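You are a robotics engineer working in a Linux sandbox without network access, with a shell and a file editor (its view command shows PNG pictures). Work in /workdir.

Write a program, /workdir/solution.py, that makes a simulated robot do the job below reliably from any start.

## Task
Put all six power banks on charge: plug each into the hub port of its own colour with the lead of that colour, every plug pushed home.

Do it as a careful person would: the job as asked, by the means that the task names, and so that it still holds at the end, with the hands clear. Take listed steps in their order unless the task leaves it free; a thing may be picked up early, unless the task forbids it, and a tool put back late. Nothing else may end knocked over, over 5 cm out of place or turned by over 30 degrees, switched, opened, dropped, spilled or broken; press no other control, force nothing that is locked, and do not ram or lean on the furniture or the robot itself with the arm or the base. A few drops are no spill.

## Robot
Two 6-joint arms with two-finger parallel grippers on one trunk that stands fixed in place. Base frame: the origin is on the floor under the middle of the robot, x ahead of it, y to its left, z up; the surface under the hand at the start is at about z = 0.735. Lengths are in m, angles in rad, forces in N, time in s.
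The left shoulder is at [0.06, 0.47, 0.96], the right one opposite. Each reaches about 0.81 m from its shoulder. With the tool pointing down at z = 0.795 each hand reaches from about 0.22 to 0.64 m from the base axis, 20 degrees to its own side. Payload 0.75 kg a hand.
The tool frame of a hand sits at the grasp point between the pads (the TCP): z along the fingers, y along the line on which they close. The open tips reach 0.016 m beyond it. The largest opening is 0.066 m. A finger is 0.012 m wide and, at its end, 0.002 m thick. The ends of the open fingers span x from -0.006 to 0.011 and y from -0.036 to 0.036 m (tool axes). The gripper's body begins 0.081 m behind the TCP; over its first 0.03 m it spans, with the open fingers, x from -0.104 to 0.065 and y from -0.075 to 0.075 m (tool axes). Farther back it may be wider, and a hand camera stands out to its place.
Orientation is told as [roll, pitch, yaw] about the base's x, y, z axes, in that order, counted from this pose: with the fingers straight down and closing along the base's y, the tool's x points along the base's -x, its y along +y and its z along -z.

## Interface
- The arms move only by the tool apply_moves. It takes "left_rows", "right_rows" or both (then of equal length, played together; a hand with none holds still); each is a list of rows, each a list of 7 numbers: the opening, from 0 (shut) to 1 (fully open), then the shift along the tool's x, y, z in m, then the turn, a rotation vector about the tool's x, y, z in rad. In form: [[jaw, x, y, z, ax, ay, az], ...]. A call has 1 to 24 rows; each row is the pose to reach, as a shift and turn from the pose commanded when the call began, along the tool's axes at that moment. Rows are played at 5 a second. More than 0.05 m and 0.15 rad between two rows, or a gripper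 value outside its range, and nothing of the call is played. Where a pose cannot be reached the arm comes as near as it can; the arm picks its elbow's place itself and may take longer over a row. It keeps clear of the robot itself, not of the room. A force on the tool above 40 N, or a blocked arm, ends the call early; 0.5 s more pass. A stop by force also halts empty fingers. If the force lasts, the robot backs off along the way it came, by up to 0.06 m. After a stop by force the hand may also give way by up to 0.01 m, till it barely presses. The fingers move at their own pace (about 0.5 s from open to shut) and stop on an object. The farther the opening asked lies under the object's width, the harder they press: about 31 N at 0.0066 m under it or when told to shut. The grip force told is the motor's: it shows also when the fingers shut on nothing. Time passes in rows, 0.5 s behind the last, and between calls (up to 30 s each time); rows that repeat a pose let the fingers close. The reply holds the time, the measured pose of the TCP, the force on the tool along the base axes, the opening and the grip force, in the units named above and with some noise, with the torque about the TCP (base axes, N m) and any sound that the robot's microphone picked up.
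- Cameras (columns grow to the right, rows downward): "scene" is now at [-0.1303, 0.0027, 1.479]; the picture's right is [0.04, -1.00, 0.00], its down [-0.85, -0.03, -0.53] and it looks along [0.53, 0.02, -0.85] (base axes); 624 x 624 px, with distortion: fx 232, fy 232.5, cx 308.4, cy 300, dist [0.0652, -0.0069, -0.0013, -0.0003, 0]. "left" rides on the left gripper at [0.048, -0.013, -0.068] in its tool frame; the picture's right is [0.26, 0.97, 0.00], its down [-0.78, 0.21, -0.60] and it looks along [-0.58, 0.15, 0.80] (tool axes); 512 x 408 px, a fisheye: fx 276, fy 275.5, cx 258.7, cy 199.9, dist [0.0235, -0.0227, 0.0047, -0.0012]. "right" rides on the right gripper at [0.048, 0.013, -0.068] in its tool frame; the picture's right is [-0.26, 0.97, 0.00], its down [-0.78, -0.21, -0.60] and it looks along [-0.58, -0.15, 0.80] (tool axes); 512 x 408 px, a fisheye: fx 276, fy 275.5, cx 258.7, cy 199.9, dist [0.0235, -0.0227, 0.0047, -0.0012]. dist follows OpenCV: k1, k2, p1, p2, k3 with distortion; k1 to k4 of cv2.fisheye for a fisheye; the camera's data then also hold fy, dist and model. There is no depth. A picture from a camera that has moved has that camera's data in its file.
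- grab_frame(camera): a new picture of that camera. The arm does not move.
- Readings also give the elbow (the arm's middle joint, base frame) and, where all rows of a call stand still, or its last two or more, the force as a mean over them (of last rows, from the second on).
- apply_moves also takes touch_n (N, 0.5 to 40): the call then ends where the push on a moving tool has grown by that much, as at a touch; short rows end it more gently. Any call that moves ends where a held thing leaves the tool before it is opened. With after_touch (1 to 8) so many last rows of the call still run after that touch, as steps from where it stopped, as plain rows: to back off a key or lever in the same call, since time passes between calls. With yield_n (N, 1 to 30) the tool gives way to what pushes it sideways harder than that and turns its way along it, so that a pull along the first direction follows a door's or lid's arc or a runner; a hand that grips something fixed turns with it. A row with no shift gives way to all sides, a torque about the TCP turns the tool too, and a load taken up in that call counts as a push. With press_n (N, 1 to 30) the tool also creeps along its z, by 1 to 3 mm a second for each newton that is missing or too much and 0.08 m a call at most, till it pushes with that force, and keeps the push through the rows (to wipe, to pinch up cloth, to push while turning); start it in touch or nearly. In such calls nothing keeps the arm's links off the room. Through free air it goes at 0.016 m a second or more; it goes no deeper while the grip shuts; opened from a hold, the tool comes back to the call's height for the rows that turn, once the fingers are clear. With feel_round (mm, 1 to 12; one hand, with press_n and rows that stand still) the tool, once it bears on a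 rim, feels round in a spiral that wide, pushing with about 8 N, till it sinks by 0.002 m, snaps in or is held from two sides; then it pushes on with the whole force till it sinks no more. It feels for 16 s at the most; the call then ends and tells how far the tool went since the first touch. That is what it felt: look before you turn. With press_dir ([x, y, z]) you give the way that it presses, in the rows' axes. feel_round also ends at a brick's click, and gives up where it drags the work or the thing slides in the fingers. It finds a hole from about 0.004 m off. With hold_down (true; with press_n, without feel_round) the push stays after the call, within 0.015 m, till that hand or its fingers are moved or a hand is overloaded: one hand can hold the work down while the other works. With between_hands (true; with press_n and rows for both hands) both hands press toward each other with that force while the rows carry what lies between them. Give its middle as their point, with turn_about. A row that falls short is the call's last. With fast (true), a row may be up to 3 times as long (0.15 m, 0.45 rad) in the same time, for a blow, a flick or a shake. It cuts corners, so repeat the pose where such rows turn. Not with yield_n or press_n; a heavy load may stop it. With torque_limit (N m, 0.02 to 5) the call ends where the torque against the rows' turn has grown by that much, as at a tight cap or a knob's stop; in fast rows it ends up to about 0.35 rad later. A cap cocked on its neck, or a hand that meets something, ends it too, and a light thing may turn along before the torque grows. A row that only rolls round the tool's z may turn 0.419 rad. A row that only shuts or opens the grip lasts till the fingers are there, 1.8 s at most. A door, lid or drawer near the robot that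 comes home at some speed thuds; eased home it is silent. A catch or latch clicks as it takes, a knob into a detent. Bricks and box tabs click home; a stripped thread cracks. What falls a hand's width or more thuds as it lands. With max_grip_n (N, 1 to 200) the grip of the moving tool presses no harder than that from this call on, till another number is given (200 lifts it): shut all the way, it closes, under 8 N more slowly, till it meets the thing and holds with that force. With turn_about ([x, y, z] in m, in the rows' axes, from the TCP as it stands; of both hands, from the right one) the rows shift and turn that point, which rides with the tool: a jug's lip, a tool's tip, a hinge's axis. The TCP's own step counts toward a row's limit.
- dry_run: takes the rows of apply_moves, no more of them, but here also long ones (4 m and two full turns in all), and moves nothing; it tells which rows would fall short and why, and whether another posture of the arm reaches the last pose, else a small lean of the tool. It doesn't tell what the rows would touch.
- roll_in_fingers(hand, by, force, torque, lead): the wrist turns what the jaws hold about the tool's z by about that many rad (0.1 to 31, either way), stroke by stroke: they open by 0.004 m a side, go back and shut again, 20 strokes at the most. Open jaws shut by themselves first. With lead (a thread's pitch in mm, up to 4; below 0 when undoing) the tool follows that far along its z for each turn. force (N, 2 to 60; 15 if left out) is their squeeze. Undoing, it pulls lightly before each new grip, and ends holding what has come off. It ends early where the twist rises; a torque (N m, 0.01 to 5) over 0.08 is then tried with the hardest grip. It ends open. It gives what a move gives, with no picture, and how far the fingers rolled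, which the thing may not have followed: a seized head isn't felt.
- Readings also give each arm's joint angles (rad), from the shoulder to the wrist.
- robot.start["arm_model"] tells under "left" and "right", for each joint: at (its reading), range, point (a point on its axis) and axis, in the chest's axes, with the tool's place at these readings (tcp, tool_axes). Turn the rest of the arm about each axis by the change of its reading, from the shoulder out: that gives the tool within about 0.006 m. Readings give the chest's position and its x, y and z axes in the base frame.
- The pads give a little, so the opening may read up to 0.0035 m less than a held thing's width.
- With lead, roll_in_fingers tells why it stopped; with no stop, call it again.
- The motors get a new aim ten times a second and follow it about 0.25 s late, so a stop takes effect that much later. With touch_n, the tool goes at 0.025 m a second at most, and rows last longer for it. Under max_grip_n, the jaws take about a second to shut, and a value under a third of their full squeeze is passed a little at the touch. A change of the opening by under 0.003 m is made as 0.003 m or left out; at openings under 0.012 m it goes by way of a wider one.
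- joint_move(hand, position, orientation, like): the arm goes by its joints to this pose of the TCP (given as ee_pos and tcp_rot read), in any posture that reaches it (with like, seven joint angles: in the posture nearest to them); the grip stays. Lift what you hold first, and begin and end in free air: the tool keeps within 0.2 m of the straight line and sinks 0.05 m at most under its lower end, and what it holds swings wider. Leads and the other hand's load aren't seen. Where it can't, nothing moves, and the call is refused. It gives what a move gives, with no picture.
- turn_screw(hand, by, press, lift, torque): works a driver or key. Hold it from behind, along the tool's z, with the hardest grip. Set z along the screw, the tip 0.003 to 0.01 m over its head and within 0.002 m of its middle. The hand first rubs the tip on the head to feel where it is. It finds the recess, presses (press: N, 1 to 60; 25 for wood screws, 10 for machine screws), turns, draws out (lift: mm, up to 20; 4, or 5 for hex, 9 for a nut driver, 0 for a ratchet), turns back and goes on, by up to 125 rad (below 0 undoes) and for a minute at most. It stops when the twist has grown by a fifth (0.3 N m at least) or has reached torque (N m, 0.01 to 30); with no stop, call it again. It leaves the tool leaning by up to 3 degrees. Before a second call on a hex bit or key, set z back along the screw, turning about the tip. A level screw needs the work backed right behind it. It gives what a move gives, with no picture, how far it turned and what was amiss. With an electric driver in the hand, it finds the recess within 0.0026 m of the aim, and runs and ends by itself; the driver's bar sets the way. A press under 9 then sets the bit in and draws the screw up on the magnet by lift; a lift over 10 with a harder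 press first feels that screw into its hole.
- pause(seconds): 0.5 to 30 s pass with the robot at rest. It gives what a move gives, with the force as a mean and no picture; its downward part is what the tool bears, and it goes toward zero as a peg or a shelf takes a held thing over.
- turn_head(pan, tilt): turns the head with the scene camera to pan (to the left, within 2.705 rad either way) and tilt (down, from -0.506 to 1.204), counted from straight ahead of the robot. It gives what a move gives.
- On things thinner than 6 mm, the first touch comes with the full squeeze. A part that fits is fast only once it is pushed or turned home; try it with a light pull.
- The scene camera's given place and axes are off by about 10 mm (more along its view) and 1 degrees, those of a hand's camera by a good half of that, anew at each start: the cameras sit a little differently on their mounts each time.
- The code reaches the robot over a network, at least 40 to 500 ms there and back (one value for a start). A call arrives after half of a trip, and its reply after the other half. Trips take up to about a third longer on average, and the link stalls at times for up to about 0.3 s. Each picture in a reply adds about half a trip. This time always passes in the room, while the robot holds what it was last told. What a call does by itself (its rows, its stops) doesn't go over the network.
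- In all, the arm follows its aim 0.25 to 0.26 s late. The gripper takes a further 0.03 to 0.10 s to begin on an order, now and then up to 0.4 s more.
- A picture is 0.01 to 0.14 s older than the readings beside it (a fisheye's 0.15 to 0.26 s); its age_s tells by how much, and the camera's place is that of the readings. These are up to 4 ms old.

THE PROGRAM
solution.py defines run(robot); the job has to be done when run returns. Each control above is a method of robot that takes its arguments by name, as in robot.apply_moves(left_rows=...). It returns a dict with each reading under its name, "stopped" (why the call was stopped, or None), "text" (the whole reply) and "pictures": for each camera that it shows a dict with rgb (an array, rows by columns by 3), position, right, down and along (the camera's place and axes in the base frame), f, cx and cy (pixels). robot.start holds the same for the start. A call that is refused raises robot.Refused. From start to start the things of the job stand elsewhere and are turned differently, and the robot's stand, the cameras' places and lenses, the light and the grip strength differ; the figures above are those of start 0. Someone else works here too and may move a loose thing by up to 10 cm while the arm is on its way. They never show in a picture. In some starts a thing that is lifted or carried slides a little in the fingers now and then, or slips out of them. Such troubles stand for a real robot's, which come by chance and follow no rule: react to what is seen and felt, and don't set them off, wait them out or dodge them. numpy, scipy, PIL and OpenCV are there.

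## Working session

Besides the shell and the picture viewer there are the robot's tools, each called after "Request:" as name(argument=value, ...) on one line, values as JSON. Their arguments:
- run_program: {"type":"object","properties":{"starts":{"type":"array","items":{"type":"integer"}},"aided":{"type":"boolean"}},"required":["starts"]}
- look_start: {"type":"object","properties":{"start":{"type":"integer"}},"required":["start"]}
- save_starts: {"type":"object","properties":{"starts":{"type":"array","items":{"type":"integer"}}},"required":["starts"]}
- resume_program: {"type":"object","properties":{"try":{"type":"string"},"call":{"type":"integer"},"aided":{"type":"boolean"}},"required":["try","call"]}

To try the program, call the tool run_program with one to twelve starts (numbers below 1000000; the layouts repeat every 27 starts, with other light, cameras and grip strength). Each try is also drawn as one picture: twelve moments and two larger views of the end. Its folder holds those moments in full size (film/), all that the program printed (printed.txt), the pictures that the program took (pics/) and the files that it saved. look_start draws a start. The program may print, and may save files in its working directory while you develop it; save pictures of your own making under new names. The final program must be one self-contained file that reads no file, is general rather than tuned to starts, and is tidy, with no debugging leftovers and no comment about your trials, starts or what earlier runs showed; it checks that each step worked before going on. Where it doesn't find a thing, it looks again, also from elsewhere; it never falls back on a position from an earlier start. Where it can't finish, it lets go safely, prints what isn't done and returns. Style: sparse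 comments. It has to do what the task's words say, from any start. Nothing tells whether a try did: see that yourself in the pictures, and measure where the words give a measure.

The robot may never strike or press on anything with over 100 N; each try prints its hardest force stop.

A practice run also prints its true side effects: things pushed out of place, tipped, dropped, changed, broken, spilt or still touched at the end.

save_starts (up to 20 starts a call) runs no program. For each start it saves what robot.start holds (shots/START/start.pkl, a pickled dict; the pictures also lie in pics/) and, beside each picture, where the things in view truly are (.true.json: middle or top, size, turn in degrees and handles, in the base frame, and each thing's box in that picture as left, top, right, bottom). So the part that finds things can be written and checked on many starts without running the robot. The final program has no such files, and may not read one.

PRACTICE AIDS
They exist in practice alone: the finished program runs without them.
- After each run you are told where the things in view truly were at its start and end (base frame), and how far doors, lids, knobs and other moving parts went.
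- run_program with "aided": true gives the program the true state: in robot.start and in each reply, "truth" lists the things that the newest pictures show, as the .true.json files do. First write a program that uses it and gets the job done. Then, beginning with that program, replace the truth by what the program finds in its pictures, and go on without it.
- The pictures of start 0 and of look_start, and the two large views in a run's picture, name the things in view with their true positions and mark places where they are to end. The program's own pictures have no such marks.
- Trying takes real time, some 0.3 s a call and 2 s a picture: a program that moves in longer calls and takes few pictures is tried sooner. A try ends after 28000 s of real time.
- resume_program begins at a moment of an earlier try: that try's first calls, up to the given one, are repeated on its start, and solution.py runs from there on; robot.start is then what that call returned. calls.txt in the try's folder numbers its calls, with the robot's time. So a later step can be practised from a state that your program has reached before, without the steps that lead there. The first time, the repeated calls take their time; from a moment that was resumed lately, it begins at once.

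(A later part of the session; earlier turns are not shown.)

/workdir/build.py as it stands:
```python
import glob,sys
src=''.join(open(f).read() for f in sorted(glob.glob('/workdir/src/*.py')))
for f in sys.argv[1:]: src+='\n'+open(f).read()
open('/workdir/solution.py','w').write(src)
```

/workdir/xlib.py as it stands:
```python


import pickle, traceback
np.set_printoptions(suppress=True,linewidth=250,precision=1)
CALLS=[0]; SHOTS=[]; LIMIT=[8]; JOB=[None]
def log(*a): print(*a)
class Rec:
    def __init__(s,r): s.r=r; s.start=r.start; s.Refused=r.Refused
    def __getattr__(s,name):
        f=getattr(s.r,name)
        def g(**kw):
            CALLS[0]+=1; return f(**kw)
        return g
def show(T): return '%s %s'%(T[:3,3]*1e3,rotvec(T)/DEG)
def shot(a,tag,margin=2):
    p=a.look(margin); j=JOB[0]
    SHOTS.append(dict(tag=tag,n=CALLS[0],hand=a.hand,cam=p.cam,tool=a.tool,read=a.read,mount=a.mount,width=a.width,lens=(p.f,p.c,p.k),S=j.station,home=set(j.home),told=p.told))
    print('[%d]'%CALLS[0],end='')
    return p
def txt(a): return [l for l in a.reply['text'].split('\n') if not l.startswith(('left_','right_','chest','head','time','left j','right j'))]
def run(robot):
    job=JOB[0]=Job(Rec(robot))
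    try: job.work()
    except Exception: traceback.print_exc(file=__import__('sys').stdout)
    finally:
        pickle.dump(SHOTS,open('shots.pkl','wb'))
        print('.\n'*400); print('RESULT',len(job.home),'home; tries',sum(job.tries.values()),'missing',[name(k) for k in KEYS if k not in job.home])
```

```bash
cd /workdir; cat src/g_job.py src/h_run.py
```

```text
# ---------------------------------------------------------------- the job

KEYS = [(colour, kind) for colour in range(6) for kind in (WIDE, NARROW)]
STIFFNESS = np.array([250, 330, 300, 60, 150, 20.0])
Sighting = namedtuple("Sighting", "pose rank crowd")


def plug_outline(pic, X, kind, pad=0.0, grow=0):
    half = BODY[kind] / 2 + pad
    return pic.outline(put(X, corners((-BODY[kind][0] - BOOT[0] - pad, -half[1], -half[2]), (BLADE[kind][0] + pad, half[1], half[2]))), grow)


def crowding(pic, key, X, back):
    """How much of the room that the fingers need is taken by cords or plugs."""
    colour, kind = key
    x, half = -back * BODY[kind][0], BODY[kind][1] / 2
    beside = lattice((x - 0.009, half + 0.001, -0.002), (x + 0.009, half + 0.011, -0.002), 0.001)
    uv = pic.pixels(put(X, np.r_[beside, beside * (1, -1, 1)]))
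    shown = pic.sees(uv) & ~pic.lookup(plug_outline(pic, X, kind, grow=2), uv)
    return float((pic.lookup(pic.maps, uv).max(0)[shown] > 0.5).sum() / max(shown.sum(), 100))


def level_hold(hold, kind):
    """The pads centre a plug and set it square; only its place between them and its pitch are free."""
    back = pose(-0.7 * BODY[kind][0] * EX)
    T = hold @ back
    ahead = T[:3, 0] * (1, 0, 1) / norm(T[[0, 2], 0])
    side = np.sign(T[1, 1]) * EY
    return pose(T[:3, 3] * (1, 0, 1), np.c_[ahead, side, np.cross(ahead, side)]) @ inv(back)


class Job:
    def __init__(self, robot):
        self.robot, self.arms = robot, [Arm(robot, "left"), Arm(robot, "right")]
        self.station, self.edge, self.bank_shift = None, 0.28, np.zeros(6)
        self.seen, self.guess, self.fresh, self.home, self.tries = {}, {}, set(), set(), Counter()

    # ------------------------------------------------------------ getting about

    def rest_pose(self, arm):
        return upright((0.36, 0.5 * arm.side, 1.05))

    def travel(self, arm, goal, width=None):
        for other in self.arms:
            if other is not arm and norm(gap(other.tool, self.rest_pose(other))[:3]) > 0.05:
                self.go(other, self.rest_pose(other), FULL)
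        self.go(arm, goal, width)

    def go(self, arm, goal, width):
        way = free_way(arm, goal, max(width or 0, arm.width), self.station)
        if way is None:
            raise Snag("found no way for the hand")
        if arm.tool[2, 3] < TABLE + 0.11 and len(way) > 1:
            arm.move(way.pop(0), rest=0)
        arm.move(*way, jaw=width, step=0.04)

    def recover(self):
        """Lets go of what is held, low over the table if it can, and brings the hands clear."""
        for arm in self.arms:
            for step in (self.let_go, self.rise):
                try:
                    step(arm)
                except (Snag, self.robot.Refused):
                    pass

    def let_go(self, arm):
        if arm.jaw > 0:
            return
        try:
            over = put(inv(self.station), put(arm.tool, TIP * EZ))
            if arm.width > 0.005 and (over[0] < -0.035 or abs(over[1]) > 0.22):
                arm.move(moved(arm.tool, min(0, 0.012 - over[2]) * EZ), step=0.01)
        finally:
            arm.open_to(arm.width + 0.01)

    def rise(self, arm):
        if arm.tool[2, 3] < TABLE + 0.14:
            arm.move(arm.tool @ pose(-0.03 * EZ))
            arm.move(eased(arm, arm.tool, 0.15))
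        if arm.adrift:
            arm.swing(self.rest_pose(arm))

    # ------------------------------------------------------------ setting up

    def calibrate(self, arm):
        """Finds where the hand's camera sits, from pictures of the fingers."""
        for x, y, tilt in ((0.40, 0.40, 0), (0.40, 0.52, 0.2), (0.46, 0.46, 0.6)):
            arm.move(upright((x, y * arm.side, 0.96), 0, tilt))
            shots = []
            for width in (0.036, FULL):
                arm.open_to(width)
                shots.append((arm.look(), arm.width))
            fit = fit_mount(shots, inv(arm.read) @ shots[-1][0].told)
            log('mount', arm.hand, show(inv(fit.pose)), '%.2f' % fit.share)  #D
            if fit.share > 0.8:
                arm.mount = inv(fit.pose)
                return arm.move(self.rest_pose(arm))
        raise Snag("could not find the fingers in their camera's picture")

    def station_model(self, seated=()):
        E = station_edges()
        E[:, 1] += np.r_[0, self.bank_shift][E[:, 13].astype(int)]
        return E[~np.isin(E[:, 12], [2 + 6 * kind + colour for colour, kind in seated])]

    def fit_station(self, pic, S, pivot, sigma, rough):
        E = self.station_model(self.home)
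        start = station_search(pic, S, pivot, sigma)[0] if rough else None
        return Fit([(pic, pic.cam, lambda M: E)], S, pivot, sigma, (8, 5, 3, 2, 1.5), start=start, groups=13, grow=0.4,
                   slack=[(1 + k, EY, 0.0008) for k in range(6)])

    def find_station(self):
        """Finds the hub and the table's edge, and squares each arm's readings with the hub."""
        scene = Picture(self.robot.grab_frame(camera="scene")["pictures"]["scene"])
        score, rough = station_from_afar(scene)
        if score < 0.4:
            raise Snag("did not find the hub")
        self.station, views = rough, []
        for arm in self.arms:
            for x, y, z in ((-0.03, 0.15, 0.13), (-0.06, 0.17, 0.16), (-0.05, 0.12, 0.14)):
                self.travel(arm, eased(arm, upright(put(rough, (x, y * arm.side, z)), heading(rough), 0.5), 0), FULL)
                pic = shot(arm, 'station')
                fit = self.fit_station(pic, rough, pose(pic.cam[:3, 3]), np.r_[0.025, 0.025, 0.015, 0.06, 0.06, 0.07], True)
                log('station', arm.hand, '%.2f %d' % (fit.share, fit.count), show(fit.pose), fit.slack * 1e3)  #D
                if fit.share > 0.75 and fit.count > 70:
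                    break
            else:
                raise Snag("could not make out the hub's ports")
            self.bank_shift += fit.slack
            views.append((arm.read, inv(fit.pose) @ arm.tool))
        read, local = (np.array([view[k][:2, 3] for view in views]) for k in (0, 1))
        yaw = wrap(np.arctan2(*(read[0] - read[1])[::-1]) - np.arctan2(*(local[0] - local[1])[::-1]))
        self.station = flat(*(read.mean(0) - rot(yaw * EZ)[:2, :2] @ local.mean(0)), TABLE, yaw)
        for arm, (read, local) in zip(self.arms, views):
            T = self.station @ local
            arm.skew, arm.shift = T[:3, :3] @ read[:3, :3].T, T[:3, 3] - read[:3, 3]
        xs = np.arange(0.15, rough[0, 3] - 0.06, 0.003)
        light = np.median(scene.from_above(scene.rgb.mean(-1), xs, rough[1, 3] + np.linspace(-0.25, 0.25, 50), TABLE)[0], 1)
        dark = np.flatnonzero(light < 0.72 * light[-5:].mean())
        self.edge = (xs[dark[-1]] if len(dark) else xs[0]) + self.station[0, 3] - rough[0, 3]
        log('S', show(self.station), 'edge %.3f' % self.edge, [(a.shift * 1e3, rotvec(a.skew) / DEG) for a in self.arms])  #D

    # ------------------------------------------------------------ finding plugs

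    def table_picture(self, arm, tag):
        pic = shot(arm, tag)
        for box in HUB:
            pic.hidden |= pic.outline(put(self.station, corners(np.maximum(box[0], (-1, -1, 0.004)), box[1])))
        for key in self.home:
            pic.hidden |= plug_outline(pic, self.station @ port(key), key[1], 0.004)
        return pic

    def glance(self, spot, height, colours):
        """Looks down at a place on the table and notes the loose plugs of these colours."""
        options = [(arm, upright((spot[0] - height * np.tan(tilt) + shift, spot[1], TABLE + height), 0, tilt))
                   for tilt, shift in ((0, 0), (-0.25, 0.02), (0.25, -0.01), (0.5, -0.02)) for arm in self.arms]
        costs = [max(arm.strain([T])[0], 0.6) + 0.01 * k + 0.05 * (arm.tool[2, 3] > 1) for k, (arm, T) in enumerate(options)]
        arm, T = options[np.argmin(costs)]
        self.travel(arm, eased(arm, T, 0), FULL)
        pic = self.table_picture(arm, 'glance')
        for colour in colours:
            kinds = [kind for kind in (WIDE, NARROW) if (colour, kind) not in self.home]
            for at in thick_spots(pic, colour, np.add(spot[:2], (0.04, 0)), 0.2) if kinds else ():
                (score, X), kind = max(((plug_guess(pic, colour, kind, at), kind) for kind in kinds), key=lambda guess: guess[0][0])
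                key, rank = (colour, kind), score - norm(X[:3, 3] - pic.cam[:3, 3])
                log('   saw', name(key), '%.2f' % score, X[:2, 3] * 1e3, '%.0f' % (heading(X) / DEG))  #D
                if score > 0.55 and (key not in self.fresh or rank > self.seen[key].rank):
                    self.seen[key] = Sighting(X, rank, min(crowding(pic, key, X, back) for back in (0.45, 0.7)))
                    self.guess[key] = X[:2, 3]
                    self.fresh.add(key)

    def viewpoints(self):
        y, near = self.station[1, 3], max(self.edge + 0.08, 0.31)
        side = [(near, 0.2), (near, 0.42), (near + 0.14, 0.45), (near + 0.28, 0.46), (near + 0.28, 0.3), (near + 0.14, 0.28)]
        return [np.array([x, y + sign * dy]) for sign in (1, -1) for x, dy in side] + [np.array([near, y])]

    def clear_view(self, key):
        return key in self.fresh and self.seen[key].rank > 0.5

    def survey(self):
        for spot in self.viewpoints():
            colours = {key[0] for key in KEYS if key not in self.home and not self.clear_view(key)}
            own = {colour for colour in colours if (colour < 3) == (spot[1] > self.station[1, 3])}
            if own:
                self.glance(spot, 0.17, own)

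    def locate(self, key):
        """Looks for a plug where it should be, and then all over the table."""
        self.fresh -= {key, mate(key)}
        guess = self.guess.get(key, put(self.station, (0, 0.3 if key[0] < 3 else -0.3, 0))[:2])
        spots = [(guess, 0.14)] + [(spot, 0.17) for spot in sorted(self.viewpoints(), key=lambda spot: norm(spot - guess))]
        for k, (spot, height) in enumerate(spots):
            self.glance(spot, height, {key[0]})
            if self.clear_view(key) or (key in self.fresh and k >= 3):
                return
        if key not in self.fresh:
            self.seen.pop(key, None)
            raise Snag(f"did not find the {name(key)}")

    # ------------------------------------------------------------ choosing the next step

    def taken(self, key):
        """Points on the table where other leads lie."""
        points = [np.full((1, 3), 9.0)]
        for other in KEYS:
            if other in self.home and mate(other) in self.home:
                points.append(put(self.station @ port(other), lattice((-0.115 - port(other)[0, 3], -0.01, 0), (0, 0.01, 0), 0.015)))
            elif other in self.seen and other not in self.home and other != key:
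                points.append(put(self.seen[other].pose, np.outer(np.arange(0.01, -0.14 if other[0] != key[0] else -0.04, -0.01), EX)))
        return np.vstack(points)

    def plan(self, key):
        X, loose = self.seen[key].pose, mate(key) not in self.home
        direct = plan_direct(self.arms, key, X, self.station, loose)
        if direct and direct.cost < 1.2:
            return direct
        relay = plan_relay(self.arms, key, X, self.station, loose, self.edge, self.taken(key))
        return relay if relay and (not direct or relay.cost + 0.3 < direct.cost) else direct

    def next_plug(self):
        """A lead that is begun is finished first; then comes the lead nearest to the hub's front, by its inner plug."""
        def cost(key):
            if mate(key) in self.home:
                return 0.25 * self.tries[key] - 1
            if key not in self.seen:
                return 0.8 + 0.25 * self.tries[key]
            X, crowd = self.seen[key].pose, self.seen[key].crowd
            other = self.seen.get(mate(key), self.seen[key]).pose
            here, there = (put(inv(self.station) @ T, -0.02 * EX) for T in (X, other))
            lead = (here + there) / 2
            outer = (here[1] - there[1]) * (1 if key[0] < 3 else -1) > 0
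            blocked = not any(grips(self.arms, key, X, self.station))
            return np.hypot(lead[0] + 0.1, lead[1]) + 0.12 * outer + 0.3 * blocked + 0.3 * ramp(crowd, 0.02, 0.15) + 0.06 * self.tries[key]
        return min((key for key in KEYS if key not in self.home and self.tries[key] < 12), key=cost, default=None)

    # ------------------------------------------------------------ taking and carrying

    def pick(self, key, plan):
        """Takes a plug and tells its pose in the tool's axes."""
        arm, (colour, kind), X, back = plan.arm, key, self.seen[key].pose, 0.7
        width = BODY[kind][1]
        above = lambda height: moved(grip_pose(X, kind, plan.tilt, plan.turned, back), height * EZ)
        wide = 0.04 if clearance([above(0.012)], 0.04, self.station)[0] > 0.008 else width + SPARE
        self.travel(arm, above(0.045), wide)
        pic = self.table_picture(arm, 'mid')
        score, X = max((plug_guess(pic, colour, kind, at) for at in thick_spots(pic, colour, put(X, -0.012 * EX), 0.035)),
                       key=lambda guess: guess[0], default=(0, X))
        fit = fit_plug(pic, colour, kind, X, (0.004, 0.004, 0.006, 0.05, 0.07, 0.08))
        log(' mid %.2f %.2f %d' % (score, fit.share, fit.count), show(fit.pose))  #D
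        if score < 0.45 or fit.share < 0.55 or abs(wrap(heading(X) - heading(self.seen[key].pose))) > 0.3:
            raise Snag(f"the {name(key)} is not where it was")
        X = fit.pose
        crowd = [crowding(pic, key, X, back) + 0.03 * abs(back - 0.7) for back in (0.7, 0.55, 0.4, 0.82)]
        back = (0.7, 0.55, 0.4, 0.82)[np.argmin(crowd)]
        arm.settle(above(0.012), 0.001, 3)
        fit = fit_plug(shot(arm, 'near'), colour, kind, X, (0.003, 0.003, 0.003, 0.04, 0.05, 0.04))
        log(' near %.2f %d' % (fit.share, fit.count), show(fit.pose), np.array(crowd) * 100)  #D
        if fit.share < 0.55:
            raise Snag(f"lost sight of the {name(key)}")
        X = fit.pose
        arm.settle(above(0.01), 0.0012, 2, jaw=width + SPARE)
        arm.settle(above(0), 0.0007, 3, step=0.005)
        log(' down', gap(above(0), arm.tool)[:3] * 1e3, arm.force)  #D
        fit = fit_plug(shot(arm, 'open'), colour, kind, X, (0.001, 0.001, 0.0007, 0.02, 0.02, 0.02), reaches=(4, 3, 2, 1.5))
        hold = inv(arm.tool) @ (fit.pose if fit.share > 0.6 else X)
        arm.open_to(0)
        log(' open %.2f %d' % (fit.share, fit.count), show(hold), 'width', arm.width, arm.grip)  #D
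        if not -0.003 < arm.width - width < 0.0003:
            raise Snag(f"missed the {name(key)}")
        return level_hold(hold, kind)

    def check_grip(self, arm, key):
        if arm.width < BODY[key[1]][1] - 0.004:
            self.guess[key] = arm.tool[:2, 3]
            raise Snag(f"the {name(key)} slipped out of the fingers")

    def carry(self, key, plan, hold):
        arm, loose = plan.arm, mate(key) not in self.home
        start = arm.tool @ hold
        way = carry_way(arm, key, hold, start, plan.goal, self.station, loose)
        if way is None:
            raise Snag(f"found no way for the {name(key)}")
        try:
            arm.move(*way[:-1], step=0.015)
        finally:
            self.guess[key] = arm.tool[:2, 3]
            if loose:
                trail = self.guess.get(mate(key), start[:2, 3]) - plan.goal[:2, 3]
                self.guess[mate(key)] = plan.goal[:2, 3] + trail * min(1, 0.24 / norm(trail))
        self.check_grip(arm, key)
        log(' carried', arm.force, arm.width)  #D

    def lay_down(self, key, plan, hold):
        arm = plan.arm
        arm.settle(moved(plan.goal @ inv(hold), 0.003 * EZ), 0.002, 2, step=0.012)
        arm.open_to(BODY[key[1]][1] + SPARE)
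        arm.move(arm.tool @ pose(-0.03 * EZ))
        self.guess[key] = plan.goal[:2, 3]

    # ------------------------------------------------------------ plugging in

    def fit_hold(self, pic, arm, key, hold):
        """The plug's pose between the pads; a wider search shows whether it has slid."""
        colour, kind = key
        X = arm.tool @ hold
        kept = fit_plug(pic, colour, kind, X, (0.0012, 0.0002, 0.001, 0.005, 0.04, 0.005), reaches=(5, 3, 2, 1.5))
        P, weights = plug_probes(kind, colour, inv(pic.cam) @ X, 0.0008)
        images = {k: cv2.GaussianBlur(pic.maps[colour], (0, 0), k) for k in (3, 1.5)}
        sigma = np.array([0.004, 0.0002, 0.003, 0.005, 0.2, 0.005])
        rough, _ = search(lambda T, k: colour_score(pic, images[k], put_all(T, P), weights), X, X @ pose(-0.7 * BODY[kind][0] * EX), sigma, (3, 3, 1.5, 1.5), 300)
        slid = fit_plug(pic, colour, kind, X, sigma, rough, (4, 3, 2, 1.5))
        fit = slid if slid.count > 1.15 * kept.count + 3 else kept
        self.holdinfo = 'p %d/%d %.2f%s' % (kept.count, slid.count, fit.share, ' SLID' * (fit is slid))  #D
        return level_hold(inv(arm.tool) @ fit.pose, kind) if fit.count >= 12 else hold

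    def sight(self, arm, key, hold, S, tag, rough=False):
        """The plug's pose in the hand and the station's pose, both from one picture."""
        self.check_grip(arm, key)
        pic = shot(arm, tag, 1)
        hold = self.fit_hold(pic, arm, key, hold)
        pic.hidden |= plug_outline(pic, arm.tool @ hold, key[1], grow=1)
        for other in self.home:
            pic.hidden |= plug_outline(pic, S @ port(other) @ pose(-BLADE[other[1]][0] * EX), other[1], 0.001)
        sigma = np.r_[[0.008 if rough else 0.003] * 3, [0.015 if rough else 0.006] * 3]
        fit = self.fit_station(pic, S, S @ port(key), sigma, rough)
        if not rough and fit.share < 0.6:
            fit = max(fit, self.fit_station(pic, S, S @ port(key), 2.5 * sigma, True), key=lambda fit: fit.count)
        shift = (self.bank_shift + fit.slack)[key[0]] * (key[1] == NARROW)
        P = fit.pose @ port(key) @ pose(shift * EY)
        log('  %-5s' % tag, self.holdinfo, 's %d %.2f' % (fit.count, fit.share), 'hold', put(hold, (0, 0, 0))[[0, 2]] * 1e3, '%.1f' % (np.arctan2(hold[2, 0], -hold[0, 0]) / DEG), 'tip', show(inv(P) @ arm.tool @ hold @ pose(BLADE[key[1]][0] * EX)), 'sh %.1f' % (shift * 1e3), 'F', arm.force)  #D
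        if fit.share < 0.5 or fit.count < 14:
            raise Snag("could not make out the port")
        return hold, fit.pose, P

    def stroke(self, arm, aim, axis):
        """Backs off and comes up to a commanded pose in one even move, so that the joints' friction repeats."""
        back = moved(aim, -STAND_OFF * axis)
        arm.play(steps(arm.aim, back, 0.01, 0.05) + [back] + steps(back, aim, 0.004, 1) + [aim])

    def line_up(self, arm, key, hold, S, offset):
        """Brings the blade into the mouth of the port."""
        tip = pose(BLADE[key[1]][0] * EX)
        hold, S, P = self.sight(arm, key, hold, S, 'off')
        wanted = lambda depth: P @ pose(np.r_[depth, offset]) @ inv(hold @ tip)
        arm.move(wanted(-0.006), step=0.004)
        for k in range(6):
            hold, S, P = self.sight(arm, key, hold, S, 'al%d' % k)
            miss = untwist(inv(P @ pose(np.r_[0, offset])) @ arm.tool @ hold @ tip)
            ready = k > 0 and norm(miss[1:3]) < 0.0005 + 0.0002 * k and miss[0] > -0.005 and norm(miss[3:]) < 0.04
            change = gap(arm.tool, wanted(0.003 if ready else -0.0022))
            if k:
                change[:3] -= 0.3 * (change[:3] - P[:3, 0] * (change[:3] @ P[:3, 0]))
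            self.stroke(arm, pose(arm.aim[:3, 3] + change[:3], rot(change[3:]) @ arm.aim[:3, :3]), P[:3, 0])
            if ready:
                return self.sight(arm, key, hold, S, 'in')
        raise Snag(f"could not line up the {name(key)}")

    def push(self, arm, key, hold, S, P):
        """Pushes straight in, harder while nothing gives; tells whether the plug went home."""
        axis, blade = P[:3, 0], BLADE[key[1]][0]
        start, lag, J = arm.read, arm.lag, arm.forward(arm.q)[1]
        pads = lambda: put(arm.read, 0.013 * EZ) - put(start, 0.013 * EZ)
        lever = start[:3, :3] @ (0.013 * EZ)
        first = depth = put(inv(P) @ arm.tool @ hold, blade * EX)[0]
        force, side, gone, looked, snapped = 3.0, np.zeros(3), 0.0, 0.0, False

        def press(force, lead):
            q = arm.solve(moved(start, (gone + lead) * axis), arm.q)[0]
            wrench = force * axis + side
            aim = arm.forward(q - lag + J.T @ np.r_[wrench, np.cross(lever, wrench)] / STIFFNESS)[0]
            arm.play(steps(arm.aim, aim, 0.002, 1) + [aim] * 2)

        for _ in range(22):
            press(force, 0.001)
            before, gone = gone, pads() @ axis
            aside = (pads() - gone * axis) @ P[:3, :3]
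            side = P[:3, :3] @ np.clip(side @ P[:3, :3] - aside * (0, 600, 1300), (0, -3, -7), (0, 3, 7))
            log('  push %.0f gone %.1f' % (force, gone * 1e3), aside[1:] * 1e3, (side @ P[:3, :3])[1:], 'F', arm.force @ P[:3, :3], txt(arm))  #D
            if snapped:
                break
            snapped = "snap" in arm.reply["text"]
            if gone - looked > 0.0025 and not snapped:
                hold, S, P = self.sight(arm, key, hold, S, 'push')
                looked, depth = gone, put(inv(P) @ arm.tool @ hold, blade * EX)[0]
                if gone - (depth - first) > 0.0045:
                    break
            if gone - before < 0.0007 and not snapped:
                force += 3 if force < 9 else 2
            if force > 24 or -arm.force @ axis > 32:
                break
        side = np.zeros(3)
        press(-3, 0)
        hold, S, P = self.sight(arm, key, hold, S, 'end')
        return snapped or put(inv(P) @ arm.tool @ hold, blade * EX)[0] > blade - 0.0004, hold, S

    def dock(self, arm, key, hold):
        hold, S, P = self.sight(arm, key, hold, self.station, 'entry', True)
        arm.move(stand_off(key, S) @ inv(hold), step=0.012)
        hold, S, P = self.sight(arm, key, hold, S, 'down', True)
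        for offset in ((0, 0), (0, 0), (0, 0.0012), (0, -0.0012)):
            done, hold, S = self.push(arm, key, *self.line_up(arm, key, hold, S, np.array(offset)))
            if done:
                break
            arm.move(stand_off(key, S) @ inv(hold), step=0.004)
        self.station = flat(*S[:2, 3], TABLE, heading(S))
        if not done:
            raise Snag(f"the {name(key)} did not go in")
        arm.open_to(BODY[key[1]][1] + 0.008)
        arm.move(arm.tool @ pose(-0.035 * EZ), step=0.01)
        self.home.add(key)

    def step(self, key):
        self.locate(key)
        plan = self.plan(key)
        if plan is None:
            raise Snag(f"found no grip for the {name(key)}")
        log('PLAN', name(key), 'cost %.2f' % plan.cost, plan.arm.hand, plan.tilt, plan.turned, 'dock' if plan.docks else show(inv(self.station) @ plan.goal), 'from', show(inv(self.station) @ self.seen[key].pose))  #D
        hold = self.pick(key, plan)
        self.carry(key, plan, hold)
        if plan.docks:
            self.dock(plan.arm, key, hold)
        else:
            self.lay_down(key, plan, hold)
        return plan.docks

    def work(self):
        for arm in self.arms:
            arm.move(self.rest_pose(arm))
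        for arm in self.arms:
            self.calibrate(arm)
        self.find_station()
        self.survey()
        key = self.next_plug()
        while key is not None:
            self.tries[key] += 1
            try:
                if not self.step(key):
                    continue
                log('HOME', name(key), CALLS[0])  #D
            except (Snag, self.robot.Refused) as trouble:
                print(f"{trouble}; looking again")
                self.recover()
                if sum(self.tries.values()) > len(self.home) + LIMIT[0]: break  #D
            key = self.next_plug()
        for arm in self.arms:
            self.go(arm, self.rest_pose(arm), FULL)


def run(robot):
    job = Job(robot)
    job.work()
```

```bash
cd /workdir; python3 build.py xlib.py; python3 -c "import solution"; cat dev.py; cat mont.py; ls runs | tail -5
```

```text
import glob,pickle,json,sys,os
src=''.join(open(f).read() for f in sorted(glob.glob('/workdir/src/*.py')))
open('/workdir/tmp/all.py','w').write(src)
exec(compile(src,'/workdir/tmp/all.py','exec'))
def loadpic(path):
    d=json.load(open(path.replace('.png','.json'))); d['rgb']=cv2.imread(path)[:,:,::-1].copy(); return Picture(d)
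from mont import mont
np.set_printoptions(suppress=True,linewidth=200,precision=3)
def topic(d):
    p=Picture(dict(rgb=d['rgb'],f=d['lens'][0][0],fy=d['lens'][0][1],cx=d['lens'][1][0],cy=d['lens'][1][1],dist=d['lens'][2],model='fisheye',position=d['cam'][:3,3],right=d['cam'][:3,0],down=d['cam'][:3,1],along=d['cam'][:3,2]))
    if d.get('mount') is not None: p.hidden=finger_shadow(p,d['mount'],d['width'],2)
    return p
def log(*a): print(*a)
def show(T): return '%s %s'%(T[:3,3]*1e3,rotvec(T)/DEG)
import sys,cv2,numpy as np,os
def mont(files,out,cols=3,scale=1.0,flip=True,crop=None):
    ims=[]
    for f in files:
        im=cv2.imread(f) if isinstance(f,str) else f[:,:,::-1]
        if flip and im.shape[0]==408: im=im[::-1,::-1]
        if crop: im=im[crop[1]:crop[3],crop[0]:crop[2]]
        im=cv2.resize(np.ascontiguousarray(im),None,fx=scale,fy=scale,interpolation=cv2.INTER_CUBIC if scale>1 else cv2.INTER_AREA)
        if isinstance(f,str): cv2.putText(im,os.path.basename(f)[:-4],(3,14),0,0.5,(255,255,0),1)
        ims.append(im)
    h=max(i.shape[0] for i in ims); w=max(i.shape[1] for i in ims)
    rows=(len(ims)+cols-1)//cols
    G=np.zeros((rows*h,cols*w,3),np.uint8)
    for k,i in enumerate(ims): G[k//cols*h:k//cols*h+i.shape[0],k%cols*w:k%cols*w+i.shape[1]]=i
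    cv2.imwrite(out,G)
if __name__=='__main__':
    mont(sys.argv[4:],sys.argv[1],int(sys.argv[2]),float(sys.argv[3]))
020_start2
020_start22
020_start25
020_start5
020_start7
```

Request:
run_program(starts=[0])

```text
start 0: the program ran to its end; ended at 1107 s after 778 calls; force stops 0; side effects: none; picture: runs/021_start0/film.png
truly, at the start (base frame, m): short red lead middle [0.46, 0.337, 0.737]; wide red plug middle [0.535, 0.378, 0.739], turned -75.0 degrees; narrow red plug middle [0.546, 0.34, 0.739], turned -75.0 degrees; short yellow lead middle [0.275, 0.21, 0.737]; wide yellow plug middle [0.348, 0.255, 0.739], turned -71.0 degrees; narrow yellow plug middle [0.361, 0.217, 0.739], turned -71.0 degrees; short green lead middle [0.428, 0.53, 0.737]; wide green plug middle [0.512, 0.513, 0.739], turned -115.0 degrees; narrow green plug middle [0.495, 0.477, 0.739], turned -115.0 degrees; short blue lead middle [0.455, -0.352, 0.738]; wide blue plug middle [0.515, -0.29, 0.74], turned -57.0 degrees; narrow blue plug middle [0.536, -0.324, 0.739], turned -59.0 degrees; short pink lead middle [0.508, -0.287, 0.737]; wide pink plug middle [0.591, -0.269, 0.739], turned -92.0 degrees; narrow pink plug middle [0.591, -0.309, 0.739], turned -91.0 degrees; short white lead middle [0.353, -0.184, 0.737]
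truly, at the end (base frame, m): short red lead middle [0.383, 0.198, 0.776]; wide red plug middle [0.433, 0.232, 0.763], turned -97.0 degrees; narrow red plug middle [0.481, 0.197, 0.809], turned -97.0 degrees; short yellow lead middle [0.375, 0.143, 0.776]; wide yellow plug middle [0.427, 0.177, 0.763], turned -97.0 degrees; narrow yellow plug middle [0.474, 0.142, 0.808], turned -96.0 degrees; short green lead middle [0.428, 0.53, 0.737]; wide green plug middle [0.512, 0.513, 0.739], turned -115.0 degrees; narrow green plug middle [0.495, 0.477, 0.739], turned -115.0 degrees; short blue lead middle [0.455, -0.352, 0.738]; wide blue plug middle [0.515, -0.29, 0.74], turned -57.0 degrees; narrow blue plug middle [0.536, -0.324, 0.739], turned -59.0 degrees; short pink lead middle [0.508, -0.287, 0.737]; wide pink plug middle [0.591, -0.269, 0.739], turned -92.0 degrees; narrow pink plug middle [0.591, -0.309, 0.739], turned -91.0 degrees; short white lead middle [0.311, -0.07, 0.739]
-19.2  20.4] 15.4 tip [-17.7   1.1  -4.8] [ 0.1  0.9 -0.2] sh 0.0 F [-4.8  3.3  3.4]
[727]  off   p 42/40 0.93 s 40 1.00 hold [-19.2  20.4] 15.4 tip [-17.7  -0.1  -4.5] [ 0.1  0.9 -0.3] sh 0.0 F [-4.8  3.3  3.4]
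[729]  al0   p 39/21 0.87 s 42 0.93 hold [-19.3  20.4] 14.5 tip [-7.7  1.7 -0.4] [ 0.4 -0.7 -0. ] sh 0.0 F [-7.4  4.5  2.5]
[731]  al1   p 42/27 0.93 s 36 0.90 hold [-19.6  19.7] 13.1 tip [-1.4  0.4 -0. ] [-0.2 -1.4 -0.1] sh 0.0 F [-7.9  5.3  3.1]
[733]  in    p 34/28 0.76 s 38 0.95 hold [-19.4  20.2] 14.2 tip [-1.   0.2  0.1] [ 0.4  1.3 -0.2] sh 0.0 F [-10.1   5.9   2.2]
  push 3 gone 1.4 [-0.7 -0.4] [0.4 0.5] F [-11.5   4.4   4.8] []
  push 3 gone 1.7 [-0.6 -0.5] [0.8 1.1] F [-15.5   5.7   6.7] []
  push 6 gone 1.9 [-0.7 -0.1] [1.2 1.3] F [-17.6   6.6   4.6] []
  push 9 gone 3.2 [-0.4 -0.1] [1.5 1.4] F [-16.5   5.3   3.2] []
[738]  push  p 30/27 0.67 s 43 1.00 hold [-19.5  19.6] 12.8 tip [2.1 0.  0.8] [ 0.5  0.1 -0.3] sh 0.0 F [-15.8   7.2   3.3]
  push 9 gone 3.8 [-0.4 -0.2] [1.7 1.7] F [-20.4   7.3   6. ] []
  push 11 gone 4.3 [-0.4 -0.3] [2. 2.] F [-20.2   6.5   5.3] []
  push 13 gone 7.7 [-0.4  0.4] [2.2 1.5] F [-17.1   5.3   1.6] ['heard: snap']
  push 13 gone 8.7 [-0.5  0.5] [2.5 0.8] F [-23.2   7.8   4. ] []
[744]  end   p 31/31 0.69 s 41 1.00 hold [-19.4  19.7] 12.6 tip [ 7.6 -0.1  1. ] [ 0.5 -0.2  0.2] sh 0.0 F [-5.7  2.4  6.9]
HOME wide red plug 746
[749][751][753][755][757][759][761][763][766][768][770][772][774][776]did not find the narrow red plug; looking again
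.
.
.
.
.
.
.
.
.
.
.
.
.
.
.
.
.
.
.
.
.
.
.
.
.
.
.
.
.
.
.
.
.
.
.
.
.
.
.
.
.
.
.
.
.
.
.
.
.
.
.
.
.
.
.
.
.
.
.
.
.
.
.
.
.
.
.
.
.
.
.
.
.
.
.
.
.
.
.
.
.
.
.
.
.
.
.
.
.
.
.
.
.
.
.
.
.
.
.
.
.
.
.
.
.
.
.
.
.
.
.
.
.
.
.
.
.
.
.
.
.
.
.
.
.
.
.
.
.
.
.
.
.
.
.
.
.
.
.
.
.
.
.
.
.
.
.
.
.
.
.
.
.
.
.
.
.
.
.
.
.
.
.
.
.
.
.
.
.
.
.
.
.
.
.
.
.
.
.
.
.
.
.
.
.
.
.
.
.
.
.
.
.
.
.
.
.
.
.
.
.
.
.
.
.
.
.
.
.
.
.
.
.
.
.
.
.
.
.
.
.
.
.
.
.
.
.
.
.
.
.
.
.
.
.
.
.
.
.
.
.
.
.
.
.
.
.
.
.
.
.
.
.
.
.
.
.
.
.
.
.
.
.
.
.
.
.
.
.
.
.
.
.
.
.
.
.
.
.
.
.
.
.
.
.
.
.
.
.
.
.
.
.
.
.
.
.
.
.
.
.
.
.
.
.
.
.
.
.
.
.
.
.
.
.
.
.
.
.
.
.
.
.
.
.
.
.
.
.
.
.
.
.
.
.
.
.
.
.
.
.
.
.
.
.
.
.
.
.
.
.
.
.
.
.
.
.
.
.
.
.
.
.
.
.
.
.
.
.
.
.
.
.
.
.
.
.
.
.
.
.
.
.
.
.
.
.
.
.
.
.
.
.
.
.
.
.
.
.
.

RESULT 4 home; tries 13 missing ['narrow red plug', 'wide green plug', 'narrow green plug', 'wide blue plug', 'narrow blue plug', 'wide pink plug', 'narrow pink plug', 'narrow white plug']
```

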